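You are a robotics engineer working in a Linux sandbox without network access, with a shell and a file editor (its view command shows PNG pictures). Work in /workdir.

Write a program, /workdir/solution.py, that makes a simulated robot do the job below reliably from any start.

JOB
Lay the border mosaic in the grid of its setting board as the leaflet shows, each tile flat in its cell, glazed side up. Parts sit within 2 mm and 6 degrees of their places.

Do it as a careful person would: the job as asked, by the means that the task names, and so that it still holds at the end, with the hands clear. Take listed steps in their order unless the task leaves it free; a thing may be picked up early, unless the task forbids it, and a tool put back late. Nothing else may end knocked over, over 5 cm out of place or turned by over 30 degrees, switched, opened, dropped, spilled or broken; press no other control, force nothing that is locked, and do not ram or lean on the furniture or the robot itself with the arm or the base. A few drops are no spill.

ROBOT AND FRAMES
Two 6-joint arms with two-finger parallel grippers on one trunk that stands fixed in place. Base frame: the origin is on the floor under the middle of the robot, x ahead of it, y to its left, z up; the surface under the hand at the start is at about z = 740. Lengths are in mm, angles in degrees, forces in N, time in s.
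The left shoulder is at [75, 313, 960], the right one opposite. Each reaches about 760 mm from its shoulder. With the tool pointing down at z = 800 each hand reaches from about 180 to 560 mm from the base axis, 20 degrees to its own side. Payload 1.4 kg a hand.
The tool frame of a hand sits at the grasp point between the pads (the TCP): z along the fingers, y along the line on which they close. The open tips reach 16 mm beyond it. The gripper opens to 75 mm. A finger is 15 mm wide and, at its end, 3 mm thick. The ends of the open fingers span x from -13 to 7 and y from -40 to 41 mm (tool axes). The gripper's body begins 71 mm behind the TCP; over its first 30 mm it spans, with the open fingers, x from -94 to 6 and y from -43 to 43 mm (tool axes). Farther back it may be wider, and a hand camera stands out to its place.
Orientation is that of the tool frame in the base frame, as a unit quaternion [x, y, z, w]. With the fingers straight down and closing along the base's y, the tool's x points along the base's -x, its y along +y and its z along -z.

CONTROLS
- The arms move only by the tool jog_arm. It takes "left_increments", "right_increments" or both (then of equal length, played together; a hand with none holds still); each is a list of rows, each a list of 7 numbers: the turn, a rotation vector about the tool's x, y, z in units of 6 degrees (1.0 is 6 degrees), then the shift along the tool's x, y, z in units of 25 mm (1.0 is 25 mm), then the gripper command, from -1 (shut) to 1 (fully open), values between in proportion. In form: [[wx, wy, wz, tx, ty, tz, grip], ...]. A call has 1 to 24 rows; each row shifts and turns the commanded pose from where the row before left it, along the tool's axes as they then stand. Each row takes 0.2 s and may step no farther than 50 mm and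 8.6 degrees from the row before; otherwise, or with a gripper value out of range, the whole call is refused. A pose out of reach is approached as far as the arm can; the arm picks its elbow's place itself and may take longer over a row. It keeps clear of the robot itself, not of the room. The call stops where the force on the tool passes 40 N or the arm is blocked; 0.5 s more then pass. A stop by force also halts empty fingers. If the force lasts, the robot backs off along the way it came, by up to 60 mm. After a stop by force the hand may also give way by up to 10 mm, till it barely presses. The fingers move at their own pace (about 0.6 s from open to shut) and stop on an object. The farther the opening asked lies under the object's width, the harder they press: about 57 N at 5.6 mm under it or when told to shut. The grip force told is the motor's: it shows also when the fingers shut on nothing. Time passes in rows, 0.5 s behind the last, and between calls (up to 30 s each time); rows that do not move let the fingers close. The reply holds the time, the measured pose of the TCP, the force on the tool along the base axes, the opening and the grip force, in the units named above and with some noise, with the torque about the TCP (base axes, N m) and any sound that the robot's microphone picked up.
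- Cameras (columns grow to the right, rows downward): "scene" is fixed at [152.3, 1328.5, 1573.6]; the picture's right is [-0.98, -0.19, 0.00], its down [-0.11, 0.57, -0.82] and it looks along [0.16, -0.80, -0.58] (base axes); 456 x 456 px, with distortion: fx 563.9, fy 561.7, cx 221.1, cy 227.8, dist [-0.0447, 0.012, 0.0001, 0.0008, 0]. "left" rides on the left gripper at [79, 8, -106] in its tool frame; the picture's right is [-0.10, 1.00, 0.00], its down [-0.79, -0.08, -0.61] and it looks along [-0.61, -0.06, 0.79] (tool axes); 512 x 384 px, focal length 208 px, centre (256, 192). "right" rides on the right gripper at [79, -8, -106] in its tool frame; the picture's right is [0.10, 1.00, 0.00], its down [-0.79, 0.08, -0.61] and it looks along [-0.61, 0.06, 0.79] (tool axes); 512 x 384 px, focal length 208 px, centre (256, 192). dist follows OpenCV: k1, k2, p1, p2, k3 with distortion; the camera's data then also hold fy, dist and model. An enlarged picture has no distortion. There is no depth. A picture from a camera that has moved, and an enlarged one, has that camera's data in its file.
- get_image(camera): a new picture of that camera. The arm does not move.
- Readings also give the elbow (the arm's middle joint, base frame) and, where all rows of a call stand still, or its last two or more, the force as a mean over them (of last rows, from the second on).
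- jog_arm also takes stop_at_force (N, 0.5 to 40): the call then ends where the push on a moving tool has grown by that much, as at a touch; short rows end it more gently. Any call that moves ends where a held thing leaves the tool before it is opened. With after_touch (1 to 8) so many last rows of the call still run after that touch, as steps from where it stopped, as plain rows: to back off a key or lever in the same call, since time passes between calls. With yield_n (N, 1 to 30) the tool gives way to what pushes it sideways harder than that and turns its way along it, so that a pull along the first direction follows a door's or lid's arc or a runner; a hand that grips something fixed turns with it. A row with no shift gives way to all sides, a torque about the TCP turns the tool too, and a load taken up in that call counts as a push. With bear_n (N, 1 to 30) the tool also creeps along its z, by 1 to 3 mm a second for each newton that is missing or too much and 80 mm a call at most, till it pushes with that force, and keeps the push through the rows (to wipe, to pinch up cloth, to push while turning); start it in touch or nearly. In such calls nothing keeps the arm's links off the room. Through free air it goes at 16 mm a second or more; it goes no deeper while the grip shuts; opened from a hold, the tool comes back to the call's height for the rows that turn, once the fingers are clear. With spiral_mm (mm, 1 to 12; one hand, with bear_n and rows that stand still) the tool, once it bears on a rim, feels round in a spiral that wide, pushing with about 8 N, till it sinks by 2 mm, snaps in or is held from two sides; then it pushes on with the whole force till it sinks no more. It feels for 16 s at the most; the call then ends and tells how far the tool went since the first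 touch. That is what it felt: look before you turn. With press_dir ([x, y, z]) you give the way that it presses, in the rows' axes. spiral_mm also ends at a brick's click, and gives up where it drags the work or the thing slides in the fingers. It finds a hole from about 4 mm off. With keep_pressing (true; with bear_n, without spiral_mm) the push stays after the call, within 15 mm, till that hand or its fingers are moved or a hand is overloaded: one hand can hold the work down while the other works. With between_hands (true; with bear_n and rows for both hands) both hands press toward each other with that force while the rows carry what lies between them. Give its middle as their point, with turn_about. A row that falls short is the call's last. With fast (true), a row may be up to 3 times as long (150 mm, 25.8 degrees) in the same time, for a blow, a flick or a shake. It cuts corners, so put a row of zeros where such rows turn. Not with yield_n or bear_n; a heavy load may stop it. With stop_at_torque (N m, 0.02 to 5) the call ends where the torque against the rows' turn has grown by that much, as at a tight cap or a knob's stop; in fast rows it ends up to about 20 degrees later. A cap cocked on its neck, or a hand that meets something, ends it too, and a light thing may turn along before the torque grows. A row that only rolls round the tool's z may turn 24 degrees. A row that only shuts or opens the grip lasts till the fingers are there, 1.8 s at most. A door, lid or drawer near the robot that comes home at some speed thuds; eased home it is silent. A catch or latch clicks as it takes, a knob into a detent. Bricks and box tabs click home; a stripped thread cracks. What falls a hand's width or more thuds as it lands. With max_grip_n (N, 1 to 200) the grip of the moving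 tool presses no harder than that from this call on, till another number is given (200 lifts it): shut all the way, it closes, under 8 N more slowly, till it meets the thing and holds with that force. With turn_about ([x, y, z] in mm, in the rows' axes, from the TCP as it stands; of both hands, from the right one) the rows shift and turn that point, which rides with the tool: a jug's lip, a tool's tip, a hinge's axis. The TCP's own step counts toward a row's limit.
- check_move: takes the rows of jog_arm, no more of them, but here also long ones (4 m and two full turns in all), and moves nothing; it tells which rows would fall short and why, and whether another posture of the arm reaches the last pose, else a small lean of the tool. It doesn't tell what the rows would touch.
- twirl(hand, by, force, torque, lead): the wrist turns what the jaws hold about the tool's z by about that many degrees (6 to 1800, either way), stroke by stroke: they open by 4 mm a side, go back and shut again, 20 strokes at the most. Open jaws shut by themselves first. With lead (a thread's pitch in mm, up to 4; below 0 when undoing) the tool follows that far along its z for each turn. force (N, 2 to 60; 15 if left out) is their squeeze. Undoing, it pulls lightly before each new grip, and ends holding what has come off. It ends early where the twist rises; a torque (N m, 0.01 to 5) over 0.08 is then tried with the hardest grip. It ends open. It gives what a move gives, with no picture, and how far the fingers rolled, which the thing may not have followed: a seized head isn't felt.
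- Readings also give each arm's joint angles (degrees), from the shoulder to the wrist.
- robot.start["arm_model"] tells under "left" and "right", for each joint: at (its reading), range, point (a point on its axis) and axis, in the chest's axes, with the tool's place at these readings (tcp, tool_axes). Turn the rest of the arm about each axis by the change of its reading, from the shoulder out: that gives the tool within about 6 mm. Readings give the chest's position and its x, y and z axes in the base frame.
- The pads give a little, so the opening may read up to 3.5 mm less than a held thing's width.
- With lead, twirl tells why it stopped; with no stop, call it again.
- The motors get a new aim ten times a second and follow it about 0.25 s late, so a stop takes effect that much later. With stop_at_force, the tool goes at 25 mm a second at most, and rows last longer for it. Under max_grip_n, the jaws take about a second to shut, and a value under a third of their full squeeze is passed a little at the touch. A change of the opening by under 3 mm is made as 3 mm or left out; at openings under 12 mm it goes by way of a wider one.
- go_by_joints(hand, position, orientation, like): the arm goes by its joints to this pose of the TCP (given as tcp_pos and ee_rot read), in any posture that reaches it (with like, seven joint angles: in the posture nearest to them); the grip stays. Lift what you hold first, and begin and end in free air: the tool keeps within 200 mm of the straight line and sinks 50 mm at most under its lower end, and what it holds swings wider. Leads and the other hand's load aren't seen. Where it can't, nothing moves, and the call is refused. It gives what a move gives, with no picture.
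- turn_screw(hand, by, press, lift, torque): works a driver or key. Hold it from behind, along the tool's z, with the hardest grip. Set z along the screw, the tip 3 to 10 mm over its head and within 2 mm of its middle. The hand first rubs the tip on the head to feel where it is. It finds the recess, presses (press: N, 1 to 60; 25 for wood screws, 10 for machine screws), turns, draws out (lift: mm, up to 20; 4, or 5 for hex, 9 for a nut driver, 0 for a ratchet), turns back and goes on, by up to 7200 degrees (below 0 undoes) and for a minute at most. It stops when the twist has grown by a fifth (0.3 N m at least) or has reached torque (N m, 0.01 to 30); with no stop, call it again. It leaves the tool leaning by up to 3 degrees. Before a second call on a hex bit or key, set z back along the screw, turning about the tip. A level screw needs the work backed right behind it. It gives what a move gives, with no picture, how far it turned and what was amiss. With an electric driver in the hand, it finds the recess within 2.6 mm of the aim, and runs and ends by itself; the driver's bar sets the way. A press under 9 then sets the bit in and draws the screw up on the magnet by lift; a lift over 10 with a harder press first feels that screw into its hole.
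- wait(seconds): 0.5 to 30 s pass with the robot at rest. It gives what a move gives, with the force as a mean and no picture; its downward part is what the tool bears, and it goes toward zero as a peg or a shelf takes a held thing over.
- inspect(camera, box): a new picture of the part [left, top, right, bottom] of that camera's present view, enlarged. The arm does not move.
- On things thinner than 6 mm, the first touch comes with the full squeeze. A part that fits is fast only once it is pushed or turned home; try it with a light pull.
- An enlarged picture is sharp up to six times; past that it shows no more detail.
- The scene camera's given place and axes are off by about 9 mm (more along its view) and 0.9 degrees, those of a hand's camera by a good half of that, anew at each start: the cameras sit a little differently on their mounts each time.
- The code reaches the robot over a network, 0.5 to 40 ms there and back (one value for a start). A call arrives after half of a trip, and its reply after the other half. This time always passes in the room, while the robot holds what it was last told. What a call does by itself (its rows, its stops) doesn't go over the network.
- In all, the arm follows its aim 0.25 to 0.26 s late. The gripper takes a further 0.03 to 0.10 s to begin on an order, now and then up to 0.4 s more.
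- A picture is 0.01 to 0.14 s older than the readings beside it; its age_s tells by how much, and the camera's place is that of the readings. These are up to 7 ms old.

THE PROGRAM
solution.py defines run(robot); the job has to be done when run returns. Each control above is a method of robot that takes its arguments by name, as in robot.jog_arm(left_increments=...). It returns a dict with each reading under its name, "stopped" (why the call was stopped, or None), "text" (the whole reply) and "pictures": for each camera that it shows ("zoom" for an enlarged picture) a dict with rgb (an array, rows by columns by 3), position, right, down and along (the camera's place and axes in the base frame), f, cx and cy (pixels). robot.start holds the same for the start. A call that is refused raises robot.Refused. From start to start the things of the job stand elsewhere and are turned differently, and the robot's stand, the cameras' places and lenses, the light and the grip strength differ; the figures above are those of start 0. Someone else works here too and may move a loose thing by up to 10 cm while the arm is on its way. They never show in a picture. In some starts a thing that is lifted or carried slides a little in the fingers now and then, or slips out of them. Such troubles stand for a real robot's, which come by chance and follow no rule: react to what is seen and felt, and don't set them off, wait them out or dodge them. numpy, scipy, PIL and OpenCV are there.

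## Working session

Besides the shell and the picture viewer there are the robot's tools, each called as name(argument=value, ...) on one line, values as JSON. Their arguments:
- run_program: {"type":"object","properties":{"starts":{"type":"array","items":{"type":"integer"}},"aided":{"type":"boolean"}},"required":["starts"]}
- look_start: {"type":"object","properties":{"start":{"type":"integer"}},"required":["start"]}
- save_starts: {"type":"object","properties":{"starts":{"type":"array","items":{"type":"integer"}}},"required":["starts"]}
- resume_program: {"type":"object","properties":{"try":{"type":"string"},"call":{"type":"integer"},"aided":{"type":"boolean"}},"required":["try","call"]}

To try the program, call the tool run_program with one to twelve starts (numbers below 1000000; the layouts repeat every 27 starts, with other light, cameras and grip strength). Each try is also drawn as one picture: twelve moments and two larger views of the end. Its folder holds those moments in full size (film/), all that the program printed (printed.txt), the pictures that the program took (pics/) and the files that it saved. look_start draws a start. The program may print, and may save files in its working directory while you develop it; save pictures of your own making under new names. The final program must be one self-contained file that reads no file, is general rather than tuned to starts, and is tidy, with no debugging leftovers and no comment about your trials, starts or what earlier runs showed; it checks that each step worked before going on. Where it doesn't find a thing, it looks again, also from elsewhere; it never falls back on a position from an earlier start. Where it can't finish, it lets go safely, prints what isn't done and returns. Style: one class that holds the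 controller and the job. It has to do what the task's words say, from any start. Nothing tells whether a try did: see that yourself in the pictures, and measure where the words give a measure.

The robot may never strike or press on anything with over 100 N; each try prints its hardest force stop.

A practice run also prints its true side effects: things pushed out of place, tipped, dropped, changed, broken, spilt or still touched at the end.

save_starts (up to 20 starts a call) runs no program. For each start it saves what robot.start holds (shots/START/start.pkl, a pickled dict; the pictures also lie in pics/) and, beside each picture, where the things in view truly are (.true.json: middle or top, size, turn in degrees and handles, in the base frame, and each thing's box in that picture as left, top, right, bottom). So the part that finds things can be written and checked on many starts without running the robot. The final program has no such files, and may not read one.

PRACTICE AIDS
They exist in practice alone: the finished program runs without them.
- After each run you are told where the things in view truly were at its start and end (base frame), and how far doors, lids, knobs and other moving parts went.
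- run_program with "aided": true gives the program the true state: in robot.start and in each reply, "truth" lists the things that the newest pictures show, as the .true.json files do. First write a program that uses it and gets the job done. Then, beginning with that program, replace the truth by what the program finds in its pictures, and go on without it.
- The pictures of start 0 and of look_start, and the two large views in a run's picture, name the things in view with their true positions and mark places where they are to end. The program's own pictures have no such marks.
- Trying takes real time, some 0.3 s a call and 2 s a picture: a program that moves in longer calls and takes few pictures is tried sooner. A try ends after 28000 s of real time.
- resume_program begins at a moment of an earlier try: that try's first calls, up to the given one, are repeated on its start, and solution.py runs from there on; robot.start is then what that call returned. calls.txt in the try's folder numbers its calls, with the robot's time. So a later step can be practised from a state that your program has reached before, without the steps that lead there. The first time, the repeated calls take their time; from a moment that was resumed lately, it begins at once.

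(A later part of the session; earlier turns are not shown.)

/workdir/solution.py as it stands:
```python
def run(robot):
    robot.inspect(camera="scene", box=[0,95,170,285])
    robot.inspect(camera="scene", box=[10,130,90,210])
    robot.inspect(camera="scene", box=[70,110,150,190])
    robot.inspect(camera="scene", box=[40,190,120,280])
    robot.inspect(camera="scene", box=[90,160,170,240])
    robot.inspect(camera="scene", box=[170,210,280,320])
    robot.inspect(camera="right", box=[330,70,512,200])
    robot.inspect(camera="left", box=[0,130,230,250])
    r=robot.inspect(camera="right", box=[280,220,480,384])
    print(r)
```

View /workdir/pics/z.png

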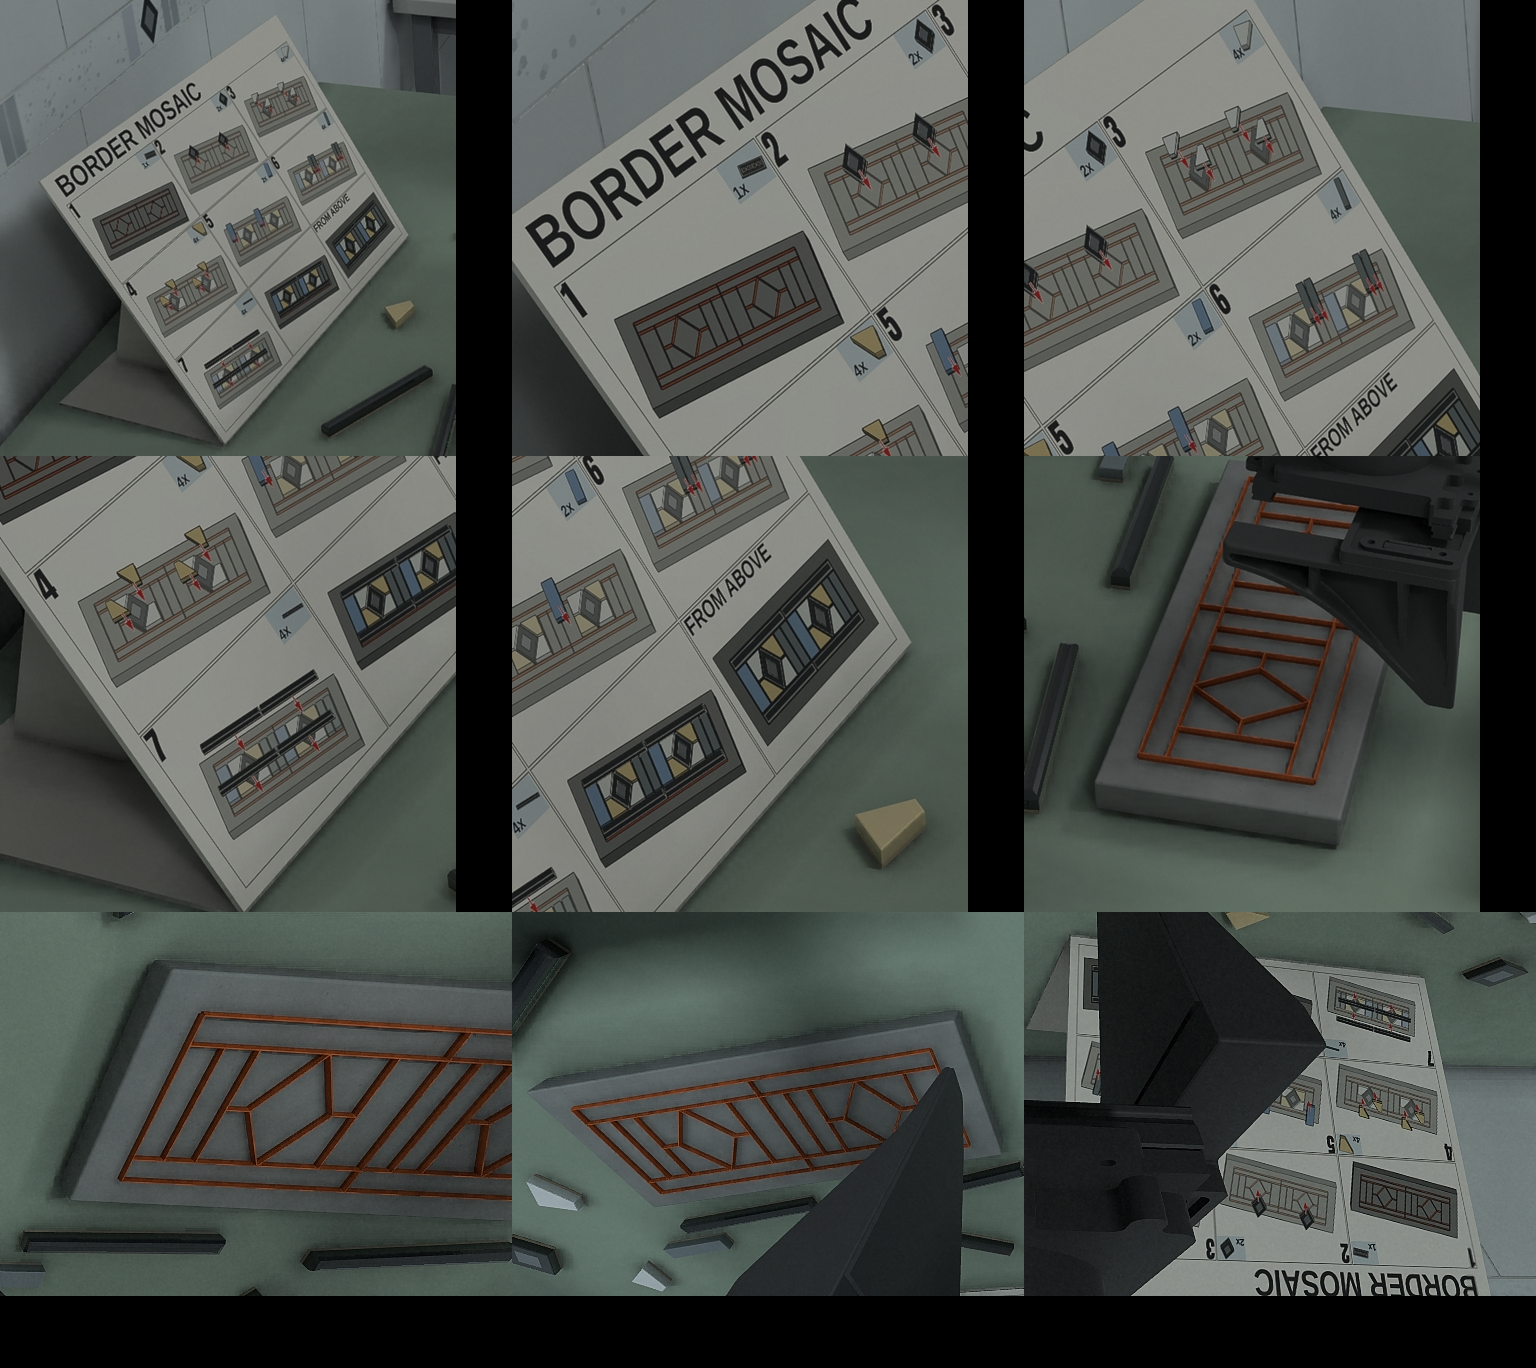

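View /workdir/runs/003_start0/film.png

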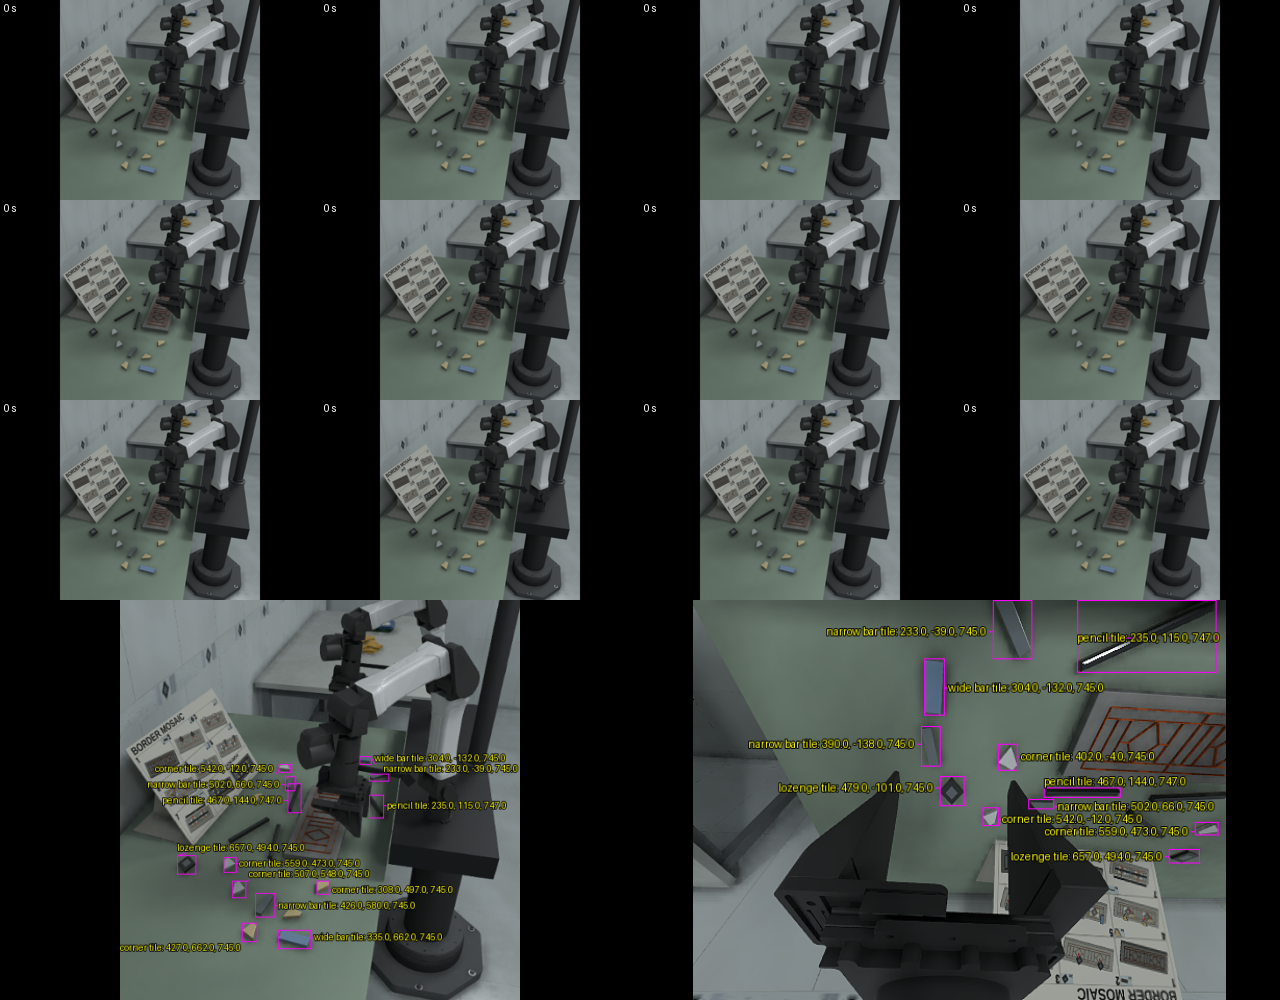

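```bash
cd /workdir; python3 -c "
import json,numpy as np,pickle
for i in range(14):
    T={}
    for c in ['scene','left','right']:
        for t in json.load(open(f'shots/{i}/pics/000_{c}.true.json'))['things']:
            T[tuple(t['centre'])]=t
    P=np.array(list(T))
    dl=np.hypot(P[:,0]-60,P[:,1]-300);dr=np.hypot(P[:,0]-60,P[:,1]+300)
    d=pickle.load(open(f'shots/{i}/start.pkl','rb'))
    D=np.linalg.norm(P[:,None,:2]-P[None,:,:2],axis=2)+np.eye(len(P))*999
    print(i,len(P),'x',P[:,0].min(),P[:,0].max(),'y',P[:,1].min(),P[:,1].max(),'z',P[:,2].min(),'tilt',set(t['tilt'] for t in T.values()),'far',np.sort(np.minimum(dl,dr))[-3:].round(),'near',np.minimum(dl,dr).min().round(),'sep',D.min().round(),set(t['name'] for t in T.values())-{'wide bar tile','narrow bar tile','corner tile','pencil tile','lozenge tile'}, set(tuple(t['size']) for t in T.values()))
    print('    ',d['left_tcp_pos'],d['right_tcp_pos'],d['chest position'],d['pictures']['scene']['position'],d['pictures']['left']['f'],d['pictures']['right']['f'],d['pictures']['left']['rgb'].shape,'dist' in d['pictures']['left'], d['pictures']['scene']['f'])
from PIL import Image
W=Image.new('RGB',(512*4,384*4))
for i in range(8):
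  for k,c in enumerate(['left','right']):
    W.paste(Image.open(f'shots/{i+1}/pics/000_{c}.png'),((i%2)*1024+k*512,(i//2)*384))
W.save('pics/hands.png')
"
```

```text
0 16 x 233.0 657.0 y -138.0 662.0 z 745.0 tilt {0} far [528. 561. 628.] near 255.0 sep 82.0 set() {(24.0, 64.0, 11.0), (34.0, 30.0, 11.0), (138.0, 12.0, 14.0), (44.0, 62.0, 11.0), (16.0, 64.0, 11.0)}
     [233.1, 497.1, 962.7] [315.4, -107.0, 963.0] [0.2, -0.1, 960.0] [ 152.3 1328.5 1573.6] 207.8 207.8 (384, 512, 3) False 563.9
1 16 x 272.0 673.0 y -344.0 654.0 z 745.0 tilt {0} far [623. 646. 649.] near 241.0 sep 74.0 set() {(24.0, 64.0, 11.0), (34.0, 30.0, 11.0), (138.0, 12.0, 14.0), (44.0, 62.0, 11.0), (16.0, 64.0, 11.0)}
     [299.9, 398.6, 960.5] [311.7, -241.4, 962.5] [0.0, 0.1, 959.9] [ 187.  -601.5 1626.2] 207.8 207.8 (384, 512, 3) False 504.9
2 16 x 218.0 670.0 y -218.0 635.0 z 745.0 tilt {0} far [583. 607. 660.] near 186.0 sep 75.0 set() {(24.0, 64.0, 11.0), (34.0, 30.0, 11.0), (138.0, 12.0, 14.0), (44.0, 62.0, 11.0), (16.0, 64.0, 11.0)}
     [254.5, 470.6, 1022.6] [354.1, -174.2, 962.6] [0.0, -0.1, 960.1] [-106.2 -518.  1956.4] 207.8 207.8 (384, 512, 3) False 594.1
3 16 x 275.0 718.0 y -331.0 616.0 z 745.0 tilt {0} far [560. 586. 671.] near 245.0 sep 74.0 set() {(24.0, 64.0, 11.0), (34.0, 30.0, 11.0), (138.0, 12.0, 14.0), (44.0, 62.0, 11.0), (16.0, 64.0, 11.0)}
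     [269.1, 447.2, 997.3] [352.8, -177.6, 962.6] [0.2, 0.1, 959.9] [ 261.3  709.9 1690.2] 207.8 207.8 (384, 512, 3) False 391.1
4 16 x 217.0 606.0 y -353.0 559.0 z 745.0 tilt {0} far [511. 521. 549.] near 189.0 sep 93.0 set() {(24.0, 64.0, 11.0), (34.0, 30.0, 11.0), (138.0, 12.0, 14.0), (44.0, 62.0, 11.0), (16.0, 64.0, 11.0)}
     [291.7, 417.5, 961.3] [342.0, -197.6, 962.6] [-0.2, -0.1, 960.0] [-277.8 1077.5 1638.9] 207.8 207.8 (384, 512, 3) False 594.1
5 16 x 240.0 630.0 y -247.0 722.0 z 745.0 tilt {0} far [561. 581. 589.] near 305.0 sep 60.0 set() {(24.0, 64.0, 11.0), (34.0, 30.0, 11.0), (138.0, 12.0, 14.0), (44.0, 62.0, 11.0), (16.0, 64.0, 11.0)}
     [244.6, 483.1, 961.7] [310.6, -122.5, 962.6] [-0.1, 0.1, 960.0] [   6.1 1015.3 1960.3] 207.8 207.8 (384, 512, 3) False 528.0
6 16 x 211.0 609.0 y -197.0 681.0 z 745.0 tilt {0} far [563. 602. 614.] near 303.0 sep 73.0 set() {(24.0, 64.0, 11.0), (34.0, 30.0, 11.0), (138.0, 12.0, 14.0), (44.0, 62.0, 11.0), (16.0, 64.0, 11.0)}
     [232.0, 490.1, 1013.4] [264.3, -71.0, 990.8] [-0.1, 0.1, 960.0] [ -11.3 1255.1 1679.1] 207.8 207.8 (384, 512, 3) False 594.1
7 16 x 248.0 612.0 y -321.0 637.0 z 745.0 tilt {0} far [564. 593. 619.] near 295.0 sep 78.0 set() {(24.0, 64.0, 11.0), (34.0, 30.0, 11.0), (138.0, 12.0, 14.0), (44.0, 62.0, 11.0), (16.0, 64.0, 11.0)}
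     [275.8, 438.7, 960.8] [302.3, -141.4, 962.7] [0.0, -0.1, 959.9] [-164.3 1620.2 1773.3] 207.8 207.8 (384, 512, 3) False 594.1
8 16 x 269.0 645.0 y -246.0 750.0 z 745.0 tilt {0} far [576. 610. 686.] near 221.0 sep 64.0 set() {(24.0, 64.0, 11.0), (34.0, 30.0, 11.0), (138.0, 12.0, 14.0), (44.0, 62.0, 11.0), (16.0, 64.0, 11.0)}
     [213.1, 513.5, 983.2] [272.4, -29.5, 962.4] [-0.1, -0.1, 959.7] [ -67.4  997.9 1443.3] 207.8 207.8 (384, 512, 3) False 385.2
9 16 x 237.0 604.0 y -317.0 637.0 z 745.0 tilt {0} far [525. 543. 562.] near 263.0 sep 87.0 set() {(24.0, 64.0, 11.0), (34.0, 30.0, 11.0), (138.0, 12.0, 14.0), (44.0, 62.0, 11.0), (16.0, 64.0, 11.0)}
     [282.6, 432.4, 959.5] [316.3, -235.4, 1025.0] [0.1, 0.0, 959.9] [-171.6 -599.3 1909.3] 207.8 207.8 (384, 512, 3) False 594.1
10 16 x -66.0 624.0 y 122.0 887.0 z 745.0 tilt {0} far [539. 567. 600.] near 189.0 sep 57.0 set() {(24.0, 64.0, 11.0), (34.0, 30.0, 11.0), (138.0, 12.0, 14.0), (44.0, 62.0, 11.0), (16.0, 64.0, 11.0)}
     [158.7, 539.6, 1016.2] [271.3, 32.4, 962.5] [-0.0, -0.1, 960.0] [ 609.6 -285.  1409.8] 207.8 207.8 (384, 512, 3) False 395.6
11 16 x 263.0 632.0 y -228.0 665.0 z 745.0 tilt {0} far [569. 604. 605.] near 230.0 sep 76.0 set() {(24.0, 64.0, 11.0), (34.0, 30.0, 11.0), (138.0, 12.0, 14.0), (44.0, 62.0, 11.0), (16.0, 64.0, 11.0)}
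     [241.7, 482.2, 1014.8] [313.7, -113.8, 962.7] [0.0, -0.1, 960.0] [ 126.6  984.4 1471.2] 207.8 207.8 (384, 512, 3) False 445.0
12 16 x 348.0 729.0 y -328.0 562.0 z 745.0 tilt {0} far [639. 652. 689.] near 304.0 sep 60.0 set() {(24.0, 64.0, 11.0), (34.0, 30.0, 11.0), (138.0, 12.0, 14.0), (44.0, 62.0, 11.0), (16.0, 64.0, 11.0)}
     [269.3, 454.9, 1004.5] [344.3, -191.5, 962.7] [-0.1, 0.0, 960.1] [-406.4 1866.6 1992.5] 207.8 207.8 (384, 512, 3) False 594.1
13 16 x 281.0 601.0 y -250.0 565.0 z 745.0 tilt {0} far [563. 580. 585.] near 227.0 sep 67.0 set() {(24.0, 64.0, 11.0), (34.0, 30.0, 11.0), (138.0, 12.0, 14.0), (44.0, 62.0, 11.0), (16.0, 64.0, 11.0)}
     [259.1, 460.3, 1001.4] [293.3, -159.4, 999.2] [0.1, -0.0, 960.1] [  -2.1 1322.9 1555.9] 207.8 207.8 (384, 512, 3) False 569.0
```

View /workdir/pics/hands.png

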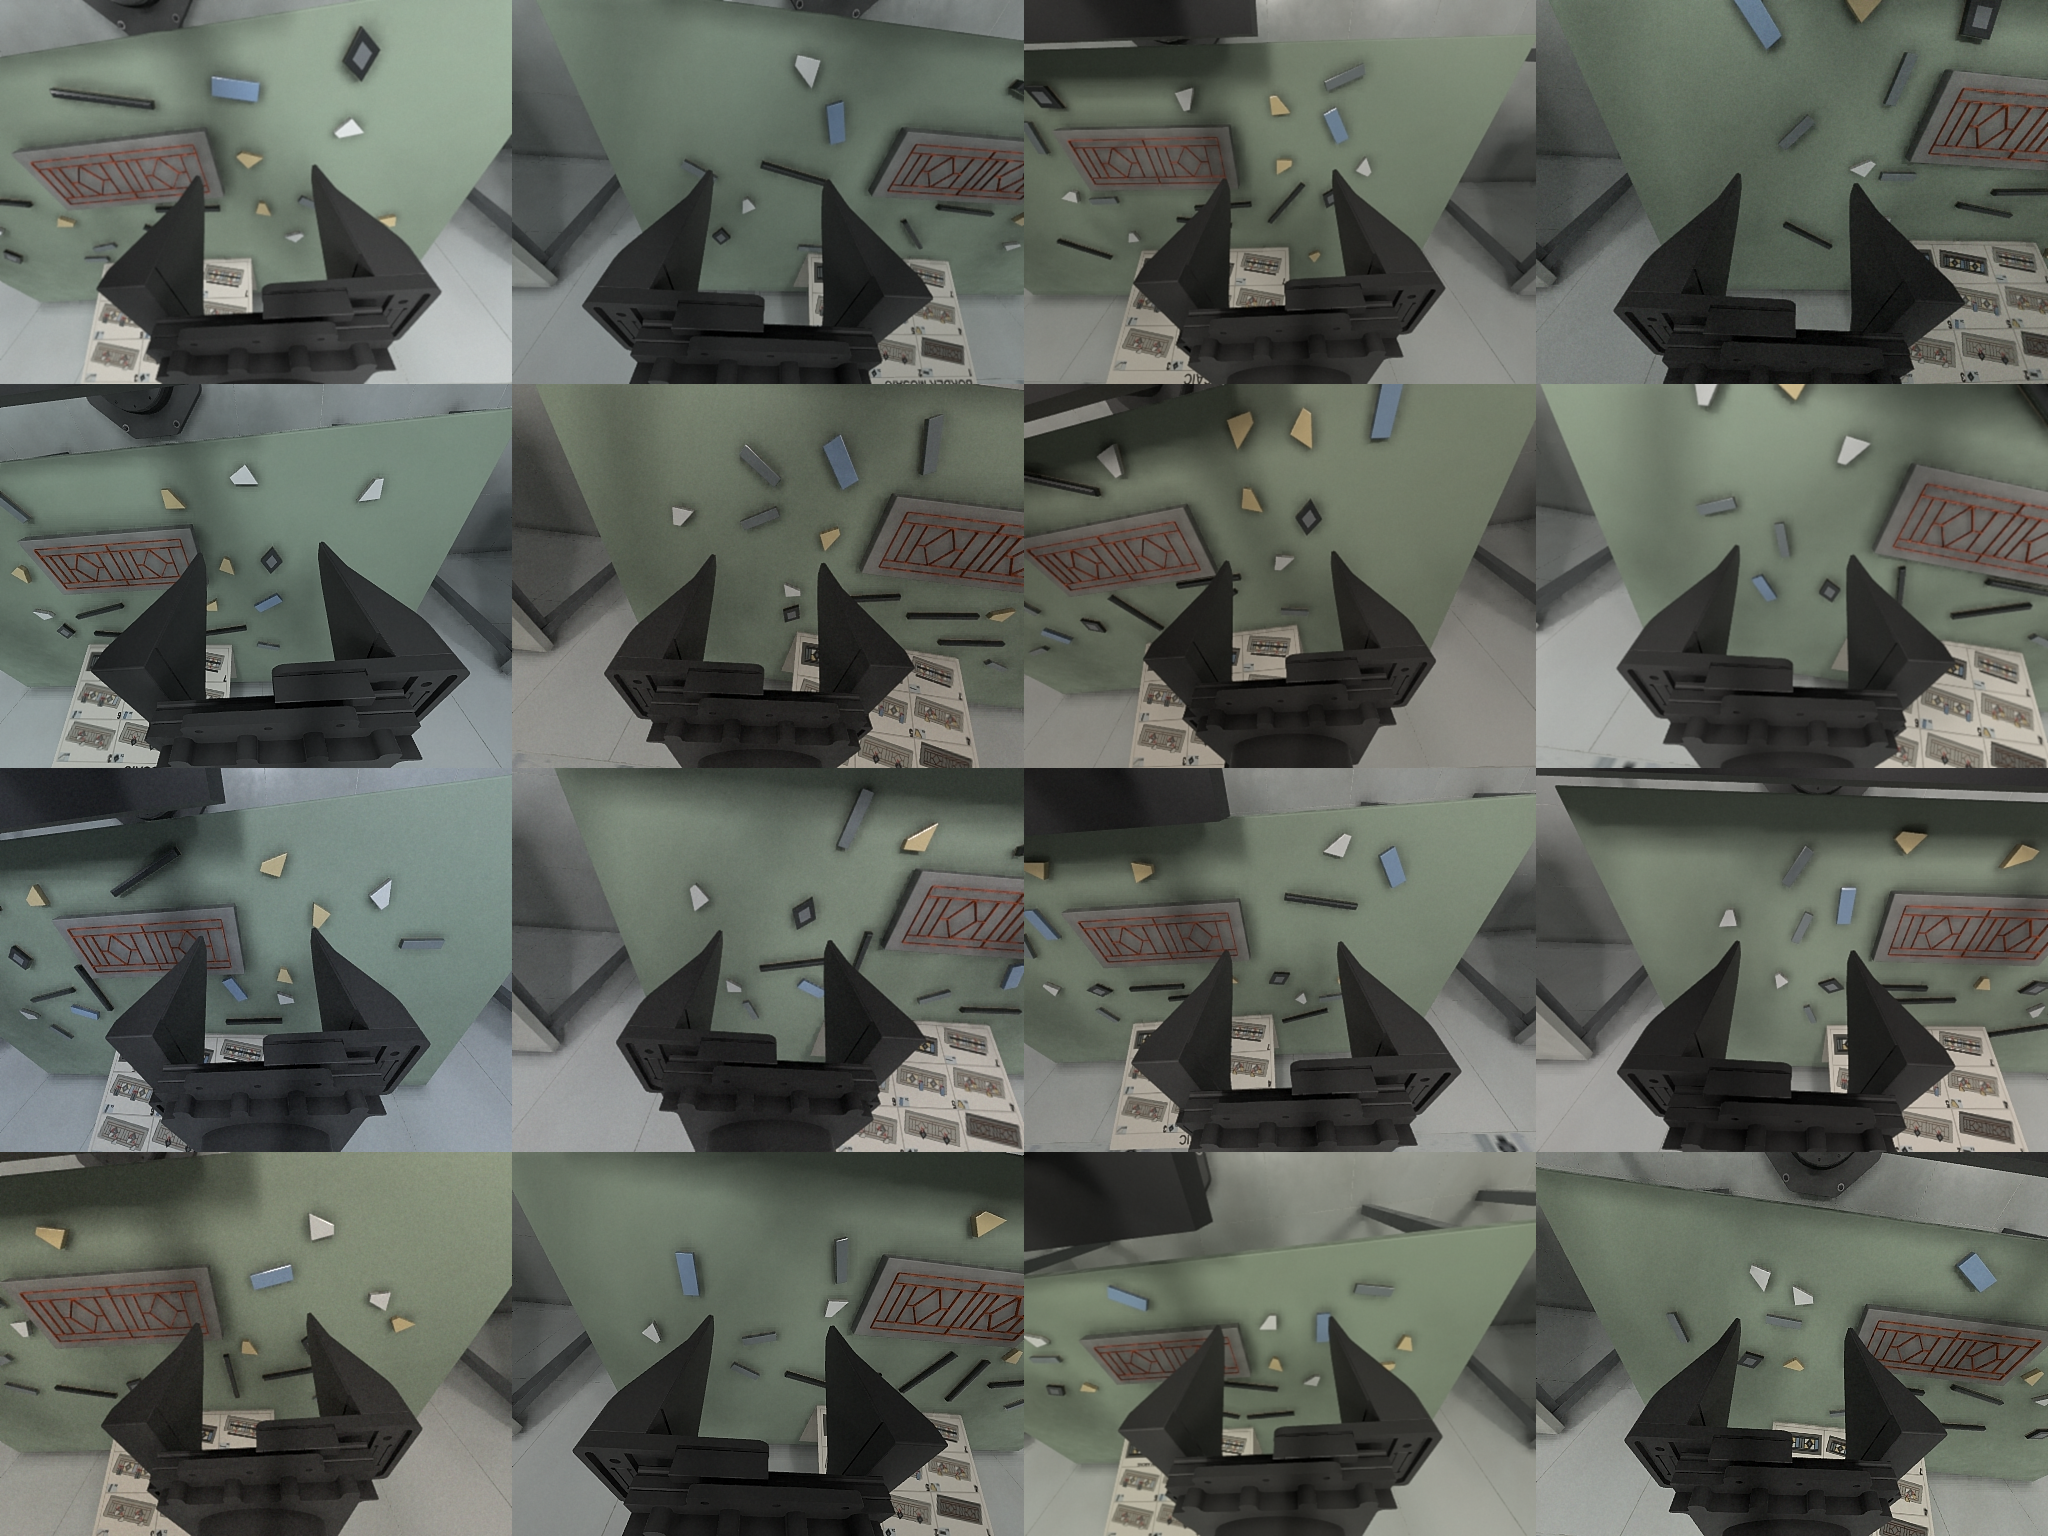

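```bash
cd /workdir; mkdir -p dev; cat > dev/base.py <<'E'
import numpy as np, pickle, time
from scipy.spatial.transform import Rotation as Rot
LOG=[]
def down(yaw=0,tilt=0,az=0):
    R=Rot.from_euler('z',yaw,degrees=True).as_matrix()@np.diag([-1.,1,-1])
    ax=np.array([np.sin(np.radians(az)),-np.cos(np.radians(az)),0])
    return Rot.from_rotvec(ax*np.radians(tilt)).as_matrix()@R
class H:
    def __init__(s,robot,n):
        s.r=robot;s.n=n;st=robot.start
        s.p=np.array(st[n+'_tcp_pos'],float);s.R=Rot.from_quat(st[n+'_ee_rot']).as_matrix();s.g=1.
    def rows(s,p,R,n=None,g=None,step=40):
        p=np.array(p,float)
        rv=Rot.from_matrix(s.R.T@R).as_rotvec()
        if g is not None: s.g=g
        if n is None: n=int(max(1,np.ceil(np.linalg.norm(p-s.p)/step),np.ceil(np.degrees(np.linalg.norm(rv))/8)))
        out=[];d=(p-s.p)/n
        for i in range(n):
            out.append([*(np.degrees(rv)/n/6),*(s.R.T@d/25),s.g])
            s.R=s.R@Rot.from_rotvec(rv/n).as_matrix()
        s.p=p
        return [[float(v) for v in r] for r in out]
    def jog(s,rows,tag='',**k):
        t=time.time()
        r=s.r.jog_arm(**{s.n+'_increments':rows},**k)
        s.rec(r,tag,time.time()-t);return r
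    def go(s,p,R=None,n=None,g=None,tag='',hold=0,**k):
        rows=s.rows(p,s.R if R is None else R,n,g)+[[0,0,0,0,0,0,s.g]]*hold
        while len(rows)>24:
            s.jog(rows[:24]);rows=rows[24:]
        return s.jog(rows,tag,**k)
    def rec(s,r,tag='',dt=0):
        n=s.n;s.last=r
        s.mp=np.array(r[n+'_tcp_pos']);s.mR=Rot.from_quat(r[n+'_ee_rot']).as_matrix()
        e=np.degrees(Rot.from_matrix(s.mR@s.R.T).as_rotvec())
        print(tag,n[0],'t',r['time_s'],'cmd',s.p.round(1),'err',(s.mp-s.p).round(1),e.round(2),'F',r[n+'_contact_force'],'w',r[n+'_width'],r[n+'_grasp_force'],'q',r[n+'_joint angles'],r['stopped'],list(r.get('pictures',{})),round(dt,2))
        LOG.append(dict(tag=tag,hand=n,cmd_p=s.p.copy(),cmd_R=s.R.copy(),**r))
    def pic(s,box=None,tag=''):
        r=s.r.get_image(camera=s.n) if box is None else s.r.inspect(camera=s.n,box=box)
        LOG.append(dict(tag=tag,hand=s.n,cmd_p=s.p.copy(),cmd_R=s.R.copy(),**r));return r
def save(name='log.pkl'):
    pickle.dump(LOG,open(name,'wb'))
E
cat dev/base.py > solution.py; cat >> solution.py <<'E'
def run(robot):
    L=H(robot,'left')
    r=L.go(L.p,tag='still');print(r['text'])
    L.go(L.p,tag='still')
    L.go([380,230,900],down(),tag='over')
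    L.go(L.p,tag='still')
    L.go(L.p,tag='still')
    r=L.pic();print(r.keys(), r['text'])
    L.go([430,230,860],down(0,-25),tag='over')
    L.pic()
    L.go([440,230,830],down(),tag='over')
    L.pic()
    L.pic([128,0,384,192])
    for d in [(1,0,0)]*6+[(-1,0,0)]*8+[(0,1,0)]*6+[(0,-1,0)]*8+[(0,0,1)]*6+[(0,0,-1)]*8:
        L.go(L.p+d,tag=str(d))
    save()
E
```

```text
(no output)
```

run_program(starts=[0], aided=true)

```text
start 0: the program ran to its end; ended at 38 s after 53 calls; force stops 0; side effects: none; picture: runs/004_start0/film.png
truly, at the start (base frame, mm): wide bar tile middle [304.0, -132.0, 745.0], turned 87.0 degrees; lozenge tile middle [479.0, -101.0, 745.0], turned -88.0 degrees; narrow bar tile middle [426.0, 580.0, 745.0], turned -11.0 degrees; narrow bar tile middle [502.0, 66.0, 745.0], turned -178.0 degrees; corner tile middle [402.0, -4.0, 745.0], turned 153.0 degrees; corner tile middle [542.0, -12.0, 745.0], turned 125.0 degrees; corner tile middle [308.0, 497.0, 745.0], turned -77.0 degrees; corner tile middle [427.0, 662.0, 745.0], turned -29.0 degrees; pencil tile middle [235.0, 115.0, 747.0], turned 118.0 degrees; pencil tile middle [467.0, 144.0, 747.0], turned -88.0 degrees; wide bar tile middle [335.0, 662.0, 745.0], turned -96.0 degrees; lozenge tile middle [657.0, 494.0, 745.0], turned -165.0 degrees; narrow bar tile middle [233.0, -39.0, 745.0], turned -52.0 degrees; narrow bar tile middle [390.0, -138.0, 745.0], turned 100.0 degrees; corner tile middle [507.0, 548.0, 745.0], turned 48.0 degrees; corner tile middle [559.0, 473.0, 745.0], turned 52.0 degrees
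truly, at the end (base frame, mm): wide bar tile middle [304.0, -132.0, 745.0], turned 87.0 degrees; lozenge tile middle [479.0, -101.0, 745.0], turned -88.0 degrees; narrow bar tile middle [426.0, 580.0, 745.0], turned -11.0 degrees; narrow bar tile middle [502.0, 66.0, 745.0], turned -178.0 degrees; corner tile middle [402.0, -4.0, 745.0], turned 153.0 degrees; corner tile middle [542.0, -12.0, 745.0], turned 125.0 degrees; corner tile middle [308.0, 497.0, 745.0], turned -77.0 degrees; corner tile middle [427.0, 662.0, 745.0], turned -29.0 degrees; pencil tile middle [235.0, 115.0, 747.0], turned 118.0 degrees; pencil tile middle [467.0, 144.0, 747.0], turned -88.0 degrees; wide bar tile middle [335.0, 662.0, 745.0], turned -96.0 degrees; lozenge tile middle [657.0, 494.0, 745.0], turned -165.0 degrees; narrow bar tile middle [233.0, -39.0, 745.0], turned -52.0 degrees; narrow bar tile middle [390.0, -138.0, 745.0], turned 100.0 degrees; corner tile middle [507.0, 548.0, 745.0], turned 48.0 degrees; corner tile middle [559.0, 473.0, 745.0], turned 52.0 degrees
8  0.6  9.9] [-0.34 -5.73  0.11] F [-0.2, 0.7, 0.1] w 74.9 0.0 q [10.1, 32.6, 0.0, 94.2, 47.5, 90.6, 10.1] None [] 0.82
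(0, 0, 1) l t 29.0 cmd [438. 228. 831.] err [-9.9  0.2  9.1] [-0.34 -5.73  0.11] F [-1.8, 0.9, 0.3] w 74.9 0.0 q [10.1, 32.6, 0.0, 94.2, 47.5, 90.6, 10.2] None [] 0.81
(0, 0, 1) l t 29.7 cmd [438. 228. 832.] err [-10.3   0.7   8.4] [-0.34 -5.62  0.11] F [-0.1, 0.2, -0.4] w 74.9 0.1 q [10.1, 32.6, 0.0, 94.2, 47.6, 90.6, 10.1] None [] 0.78
(0, 0, 1) l t 30.4 cmd [438. 228. 833.] err [-9.4  0.4  8.7] [-0.34 -5.62  0.11] F [-0.8, 0.3, 0.0] w 74.9 0.1 q [10.1, 32.6, 0.0, 93.8, 47.9, 90.6, 10.2] None [] 0.96
(0, 0, 1) l t 31.1 cmd [438. 228. 834.] err [-9.8 -0.4  7.9] [-0.34 -5.62  0.11] F [-0.3, 0.3, -1.2] w 74.9 0.1 q [10.2, 32.6, 0.0, 93.8, 48.0, 90.6, 10.2] None [] 0.86
(0, 0, 1) l t 31.9 cmd [438. 228. 835.] err [-10.   -0.3   8. ] [-0.34 -5.62  0.11] F [-0.1, 0.6, -0.9] w 74.9 0.0 q [10.2, 32.5, 0.0, 93.8, 48.2, 90.6, 10.2] None [] 1.43
(0, 0, 1) l t 32.6 cmd [438. 228. 836.] err [-10.4  -0.5   7.6] [-0.34 -5.62  0.11] F [-0.1, 0.2, -1.1] w 74.9 0.1 q [10.2, 32.4, 0.0, 93.7, 48.3, 90.6, 10.2] None [] 0.77
(0, 0, -1) l t 33.3 cmd [438. 228. 835.] err [-10.5  -0.7   8.2] [-0.34 -5.62  0.11] F [1.4, 0.0, -0.6] w 74.9 0.0 q [10.2, 32.4, 0.0, 93.8, 48.3, 90.6, 10.3] None [] 0.76
(0, 0, -1) l t 34.1 cmd [438. 228. 834.] err [-10.5  -0.5   9.2] [-0.34 -5.62  0.11] F [3.9, -0.4, 0.0] w 74.9 0.0 q [10.2, 32.4, 0.0, 93.8, 48.2, 90.6, 10.3] None [] 0.76
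(0, 0, -1) l t 34.8 cmd [438. 228. 833.] err [-10.1  -0.6   9. ] [-0.34 -5.5   0.11] F [-2.0, 0.7, 0.7] w 74.9 0.1 q [10.2, 32.6, 0.0, 93.8, 48.1, 90.6, 10.3] None [] 0.8
(0, 0, -1) l t 35.5 cmd [438. 228. 832.] err [-9.7  0.4  9.3] [-0.34 -5.62  0.23] F [-0.5, 0.6, 1.3] w 74.9 0.1 q [10.1, 32.7, 0.0, 93.8, 47.9, 90.6, 10.2] None [] 0.88
(0, 0, -1) l t 36.2 cmd [438. 228. 831.] err [-9.1 -0.4  9.2] [-0.34 -5.62  0.11] F [-0.6, 1.0, 1.5] w 74.9 0.1 q [10.2, 32.8, 0.0, 93.8, 47.8, 90.6, 10.3] None [] 0.78
(0, 0, -1) l t 37.0 cmd [438. 228. 830.] err [-9.5 -0.6  9.4] [-0.34 -5.62  0.11] F [0.1, 0.1, 1.3] w 74.9 0.0 q [10.2, 32.9, 0.0, 94.0, 47.5, 90.6, 10.3] None [] 1.49
(0, 0, -1) l t 37.7 cmd [438. 228. 829.] err [-9.5 -0.6 10.4] [-0.34 -5.62  0.11] F [-0.6, 0.7, 1.0] w 74.9 0.0 q [10.2, 32.9, 0.0, 94.0, 47.5, 90.6, 10.3] None [] 0.79
(0, 0, -1) l t 38.4 cmd [438. 228. 828.] err [-9.4 -1.   9.8] [-0.34 -5.5   0.11] F [-0.4, 0.7, 0.7] w 74.9 0.0 q [10.2, 33.1, 0.0, 94.0, 47.4, 90.6, 10.3] None [] 0.78
```

```bash
cd /workdir; cat runs/004_start0/printed.txt | cut -c1-250; ls runs/004_start0 runs/004_start0/pics
```

```text
still l t 0.7 cmd [233.1 497.1 962.7] err [-0.1  0.  -0.1] [ 0.   -0.    0.11] F [0.1, -1.1, -0.3] w 74.9 0.1 q [-42.1, 4.5, 0.0, 103.9, 71.4, 90.3, -41.9] None [] 0.81
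time_s: 0.7
left_tcp_pos: [233.0, 497.1, 962.6]
left_ee_rot: [-0.002, 1.0, 0.004, 0.0]
left_contact_force: [0.1, -1.1, -0.3]
left_mean force: [-0.04, 0.35, -0.13]
left_moment: [-0.01, -0.01, 0.02]
left_width: 74.9
left_grasp_force: 0.1
left_joint angles: [-42.1, 4.5, 0.0, 103.9, 71.4, 90.3, -41.9]
left_elbow: [90.1, 326.8, 1223.0]
right_tcp_pos: [315.4, -106.9, 963.1]
right_ee_rot: [-0.001, 1.0, 0.001, -0.003]
right_contact_force: [-0.4, -0.7, 0.1]
right_mean force: [-0.1, -0.11, 0.16]
right_moment: [-0.02, -0.03, 0.0]
right_width: 74.9
right_grasp_force: 0.0
right_joint angles: [32.8, 18.8, 0.0, 86.6, 74.8, 89.8, 32.7]
right_elbow: [148.0, -243.0, 1209.9]
left joints allow a turn about the tool's z of: [70.0, -170.0]
chest position: [0.2, -0.1, 960.0]
chest axes: [[1.0, 0.0, 0.0], [0.0, 1.0, 0.0], [0.0, 0.0, 1.0]]
still l t 1.5 cmd [233.1 497.1 962.7] err [-0.1  0.  -0.1] [ 0.   -0.    0.11] F [0.9, 0.2, -0.4] w 74.9 0.2 q [-42.1, 4.5, 0.0, 103.9, 71.4, 90.3, -41.9] None [] 0.72
over l t 3.6 cmd [380. 230. 900.] err [-0.3 -3.2 -1.8] [ 0.23  0.23 -0.11] F [-4.1, 0.9, -0.6] w 74.9 0.0 q [11.5, 24.1, 0.0, 94.0, 62.1, 90.2, 11.3] None [] 2.12
still l t 4.3 cmd [380. 230. 900.] err [-0.1 -3.3 -1.7] [ 0.23  0.23 -0.11] F [-2.4, 0.6, 0.0] w 74.9 0.1 q [11.5, 24.1, 0.0, 94.0, 62.1, 90.1, 11.3] None [] 0.68
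still l t 5.1 cmd [380. 230. 900.] err [-0.1 -3.3 -1.7] [ 0.23  0.23 -0.11] F [-1.7, 0.8, 0.7] w 74.9 0.1 q [11.5, 24.1, 0.0, 94.0, 62.1, 90.1, 11.3] None [] 0.77
dict_keys(['stopped', 'text', 'taken', 'truth', 'pictures']) taken
over l t 6.4 cmd [430. 230. 860.] err [-13.1  -1.1   9.2] [ 0.25 -5.66  0.06] F [-3.3, 0.5, 0.0] w 74.9 0.0 q [9.0, 54.1, 0.0, 57.4, 87.8, 87.3, 8.7] None [] 1.36
over l t 7.8 cmd [440. 230. 830.] err [-10.1  -1.4   9.2] [-0.34 -5.27  0.11] F [4.5, 0.1, -0.6] w 74.9 0.2 q [10.0, 33.3, 0.0, 93.3, 48.1, 90.6, 10.2] None [] 1.37
(1, 0, 0) l t 8.5 cmd [441. 230. 830.] err [-10.2  -1.4   9.4] [-0.34 -5.39  0.23] F [-2.0, 0.4, 0.7] w 74.9 0.2 q [10.0, 33.4, 0.0, 93.0, 48.1, 90.5, 10.2] None [] 0.8
(1, 0, 0) l t 9.3 cmd [442. 230. 830.] err [-10.1  -1.1  10. ] [-0.34 -5.5   0.23] F [-2.9, 0.4, -0.5] w 74.9 0.0 q [9.9, 33.5, 0.0, 92.8, 48.2, 90.5, 10.1] None [] 0.77
(1, 0, 0) l t 10.0 cmd [443. 230. 830.] err [-9.9 -0.4  9.4] [-0.34 -5.5   0.34] F [-3.3, 0.8, 0.1] w 74.9 0.0 q [9.8, 33.8, 0.0, 92.5, 48.3, 90.5, 10.1] None [] 0.76
(1, 0, 0) l t 10.7 cmd [444. 230. 830.] err [-9.4 -1.   9.7] [-0.34 -5.5   0.34] F [-3.5, 0.5, 0.1] w 74.9 0.2 q [9.8, 34.0, 0.0, 92.0, 48.5, 90.5, 10.1] None [] 0.76
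(1, 0, 0) l t 11.5 cmd [445. 230. 830.] err [-9.3 -0.8  8.8] [-0.34 -5.5   0.34] F [-3.0, 0.9, -0.4] w 74.9 0.0 q [9.7, 34.3, 0.0, 91.7, 48.5, 90.5, 10.1] None [] 1.42
(1, 0, 0) l t 12.2 cmd [446. 230. 830.] err [-9.2 -0.5  9.3] [-0.34 -5.5   0.34] F [-1.9, -0.2, -0.6] w 74.9 0.0 q [9.7, 34.5, 0.0, 91.3, 48.7, 90.5, 10.1] None [] 0.81
(-1, 0, 0) l t 12.9 cmd [445. 230. 830.] err [-8.6 -0.7  9.3] [-0.34 -5.5   0.34] F [0.5, -0.5, -0.1] w 74.9 0.0 q [9.7, 34.5, 0.0, 91.4, 48.7, 90.5, 10.1] None [] 0.78
(-1, 0, 0) l t 13.7 cmd [444. 230. 830.] err [-9.2  0.   8.5] [-0.34 -5.16  0.34] F [2.4, -0.9, -0.7] w 74.9 0.0 q [9.7, 34.4, 0.0, 91.7, 48.7, 90.5, 10.0] None [] 0.76
(-1, 0, 0) l t 14.4 cmd [443. 230. 830.] err [-9.7 -0.4  8.8] [-0.34 -5.16  0.34] F [4.7, -1.5, 0.1] w 74.9 0.1 q [9.8, 34.1, 0.0, 92.1, 48.6, 90.5, 10.1] None [] 0.75
(-1, 0, 0) l t 15.1 cmd [442. 230. 830.] err [-9.9 -0.4  9. ] [-0.34 -5.16  0.23] F [5.8, -0.7, -0.1] w 74.9 0.0 q [9.8, 33.9, 0.0, 92.5, 48.5, 90.5, 10.1] None [] 0.76
(-1, 0, 0) l t 15.8 cmd [441. 230. 830.] err [-9.4 -0.6  8.5] [-0.34 -5.16  0.34] F [2.3, -0.1, -0.5] w 74.9 0.0 q [9.8, 33.9, 0.0, 92.6, 48.4, 90.5, 10.1] None [] 0.81
(-1, 0, 0) l t 16.6 cmd [440. 230. 830.] err [-9.2 -0.6  8.1] [-0.34 -5.5   0.23] F [4.3, -0.8, -0.4] w 74.9 0.1 q [9.9, 33.4, 0.0, 93.3, 47.7, 90.6, 10.0] None [] 1.62
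(-1, 0, 0) l t 17.3 cmd [439. 230. 830.] err [-9.4 -0.1  8.4] [-0.34 -5.39  0.34] F [3.0, -0.8, -0.2] w 74.9 0.1 q [9.8, 33.2, 0.0, 93.7, 47.7, 90.6, 10.1] None [] 0.81
(-1, 0, 0) l t 18.0 cmd [438. 230. 830.] err [-9.9 -0.8  8.8] [-0.34 -5.39  0.23] F [2.8, 0.2, -0.2] w 74.9 0.0 q [9.9, 32.9, 0.0, 94.1, 47.5, 90.6, 10.1] None [] 0.84
(0, 1, 0) l t 18.8 cmd [438. 231. 830.] err [-9.7 -0.5  8.4] [-0.34 -5.39  0.34] F [1.4, -0.4, -0.1] w 74.9 0.0 q [9.8, 32.9, 0.0, 94.1, 47.6, 90.6, 10.0] None [] 0.84
(0, 1, 0) l t 19.5 cmd [438. 232. 830.] err [-10.5  -1.3   8.1] [-0.34 -5.39  0.34] F [1.8, -0.8, 0.2] w 74.9 0.0 q [9.7, 32.8, 0.0, 94.4, 47.4, 90.6, 10.0] None [] 0.85
(0, 1, 0) l t 20.2 cmd [438. 233. 830.] err [-10.4  -1.9   8.1] [-0.34 -5.39  0.34] F [0.9, -1.2, -1.5] w 74.9 0.1 q [9.7, 32.8, 0.0, 94.4, 47.4, 90.6, 10.0] None [] 0.83
(0, 1, 0) l t 20.9 cmd [438. 234. 830.] err [-10.1  -1.4   8.4] [-0.34 -5.5   0.34] F [1.7, -0.8, -0.8] w 74.9 0.1 q [9.5, 32.7, 0.0, 94.5, 47.4, 90.6, 9.8] None [] 0.74
(0, 1, 0) l t 21.7 cmd [438. 235. 830.] err [-9.9 -1.1  8.7] [-0.34 -5.5   0.34] F [2.0, 0.0, 0.5] w 74.9 0.1 q [9.3, 32.7, 0.0, 94.5, 47.4, 90.6, 9.6] None [] 1.57
(0, 1, 0) l t 22.4 cmd [438. 236. 830.] err [-9.7 -1.2  8.9] [-0.34 -5.5   0.34] F [3.7, -1.8, -0.7] w 74.9 0.1 q [9.2, 32.6, 0.0, 94.5, 47.3, 90.6, 9.5] None [] 0.82
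(0, -1, 0) l t 23.1 cmd [438. 235. 830.] err [-10.1  -0.6   8.6] [-0.34 -5.5   0.34] F [-2.0, 1.0, -1.0] w 74.9 0.1 q [9.2, 32.7, 0.0, 94.6, 47.3, 90.6, 9.5] None [] 0.79
(0, -1, 0) l t 23.9 cmd [438. 234. 830.] err [-10.2  -0.1   8.8] [-0.34 -5.62  0.34] F [2.0, -0.1, -0.2] w 74.9 0.0 q [9.3, 32.6, 0.0, 94.6, 47.3, 90.6, 9.5] None [] 0.82
(0, -1, 0) l t 24.6 cmd [438. 233. 830.] err [-10.2   0.    8.6] [-0.34 -5.5   0.23] F [-0.1, 0.1, -0.7] w 74.9 0.1 q [9.4, 32.6, 0.0, 94.6, 47.3, 90.6, 9.6] None [] 0.85
(0, -1, 0) l t 25.3 cmd [438. 232. 830.] err [-10.5   0.    8.9] [-0.34 -5.62  0.23] F [-0.3, 0.1, -1.0] w 74.9 0.1 q [9.6, 32.6, 0.0, 94.6, 47.3, 90.6, 9.7] None [] 0.8
(0, -1, 0) l t 26.0 cmd [438. 231. 830.] err [-10.5  -0.1   9.1] [-0.46 -5.62  0.11] F [0.4, 0.0, -1.5] w 74.9 0.1 q [9.7, 32.6, 0.0, 94.5, 47.3, 90.6, 9.8] None [] 0.8
(0, -1, 0) l t 26.8 cmd [438. 230. 830.] err [-9.3 -0.1 10.3] [-0.34 -5.73  0.11] F [-2.2, 1.0, 0.4] w 74.9 0.1 q [9.8, 32.6, 0.0, 94.1, 47.5, 90.6, 9.9] None [] 1.57
(0, -1, 0) l t 27.5 cmd [438. 229. 830.] err [-9.8 -0.3  9.9] [-0.34 -5.73  0.11] F [-1.1, 1.1, 0.9] w 74.9 0.0 q [10.1, 32.6, 0.0, 94.2, 47.5, 90.6, 10.1] None [] 0.84
(0, -1, 0) l t 28.2 cmd [438. 228. 830.] err [-9.8  0.6  9.9] [-0.34 -5.73  0.11] F [-0.2, 0.7, 0.1] w 74.9 0.0 q [10.1, 32.6, 0.0, 94.2, 47.5, 90.6, 10.1] None [] 0.82
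(0, 0, 1) l t 29.0 cmd [438. 228. 831.] err [-9.9  0.2  9.1] [-0.34 -5.73  0.11] F [-1.8, 0.9, 0.3] w 74.9 0.0 q [10.1, 32.6, 0.0, 94.2, 47.5, 90.6, 10.2] None [] 0.81
(0, 0, 1) l t 29.7 cmd [438. 228. 832.] err [-10.3   0.7   8.4] [-0.34 -5.62  0.11] F [-0.1, 0.2, -0.4] w 74.9 0.1 q [10.1, 32.6, 0.0, 94.2, 47.6, 90.6, 10.1] None [] 0.78
(0, 0, 1) l t 30.4 cmd [438. 228. 833.] err [-9.4  0.4  8.7] [-0.34 -5.62  0.11] F [-0.8, 0.3, 0.0] w 74.9 0.1 q [10.1, 32.6, 0.0, 93.8, 47.9, 90.6, 10.2] None [] 0.96
(0, 0, 1) l t 31.1 cmd [438. 228. 834.] err [-9.8 -0.4  7.9] [-0.34 -5.62  0.11] F [-0.3, 0.3, -1.2] w 74.9 0.1 q [10.2, 32.6, 0.0, 93.8, 48.0, 90.6, 10.2] None [] 0.86
(0, 0, 1) l t 31.9 cmd [438. 228. 835.] err [-10.   -0.3   8. ] [-0.34 -5.62  0.11] F [-0.1, 0.6, -0.9] w 74.9 0.0 q [10.2, 32.5, 0.0, 93.8, 48.2, 90.6, 10.2] None [] 1.43
(0, 0, 1) l t 32.6 cmd [438. 228. 836.] err [-10.4  -0.5   7.6] [-0.34 -5.62  0.11] F [-0.1, 0.2, -1.1] w 74.9 0.1 q [10.2, 32.4, 0.0, 93.7, 48.3, 90.6, 10.2] None [] 0.77
(0, 0, -1) l t 33.3 cmd [438. 228. 835.] err [-10.5  -0.7   8.2] [-0.34 -5.62  0.11] F [1.4, 0.0, -0.6] w 74.9 0.0 q [10.2, 32.4, 0.0, 93.8, 48.3, 90.6, 10.3] None [] 0.76
(0, 0, -1) l t 34.1 cmd [438. 228. 834.] err [-10.5  -0.5   9.2] [-0.34 -5.62  0.11] F [3.9, -0.4, 0.0] w 74.9 0.0 q [10.2, 32.4, 0.0, 93.8, 48.2, 90.6, 10.3] None [] 0.76
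(0, 0, -1) l t 34.8 cmd [438. 228. 833.] err [-10.1  -0.6   9. ] [-0.34 -5.5   0.11] F [-2.0, 0.7, 0.7] w 74.9 0.1 q [10.2, 32.6, 0.0, 93.8, 48.1, 90.6, 10.3] None [] 0.8
(0, 0, -1) l t 35.5 cmd [438. 228. 832.] err [-9.7  0.4  9.3] [-0.34 -5.62  0.23] F [-0.5, 0.6, 1.3] w 74.9 0.1 q [10.1, 32.7, 0.0, 93.8, 47.9, 90.6, 10.2] None [] 0.88
(0, 0, -1) l t 36.2 cmd [438. 228. 831.] err [-9.1 -0.4  9.2] [-0.34 -5.62  0.11] F [-0.6, 1.0, 1.5] w 74.9 0.1 q [10.2, 32.8, 0.0, 93.8, 47.8, 90.6, 10.3] None [] 0.78
(0, 0, -1) l t 37.0 cmd [438. 228. 830.] err [-9.5 -0.6  9.4] [-0.34 -5.62  0.11] F [0.1, 0.1, 1.3] w 74.9 0.0 q [10.2, 32.9, 0.0, 94.0, 47.5, 90.6, 10.3] None [] 1.49
(0, 0, -1) l t 37.7 cmd [438. 228. 829.] err [-9.5 -0.6 10.4] [-0.34 -5.62  0.11] F [-0.6, 0.7, 1.0] w 74.9 0.0 q [10.2, 32.9, 0.0, 94.0, 47.5, 90.6, 10.3] None [] 0.79
(0, 0, -1) l t 38.4 cmd [438. 228. 828.] err [-9.4 -1.   9.8] [-0.34 -5.5   0.11] F [-0.4, 0.7, 0.7] w 74.9 0.0 q [10.2, 33.1, 0.0, 94.0, 47.4, 90.6, 10.3] None [] 0.78
runs/004_start0:
calls.txt
film
film.png
log.pkl
pics
printed.txt
solution.py

runs/004_start0/pics:
000_left.json
000_left.png
000_right.json
000_right.png
000_scene.json
000_scene.png
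007_left.json
007_left.png
009_left.json
009_left.png
011_left.json
011_left.png
012_zoom.json
012_zoom.png
```

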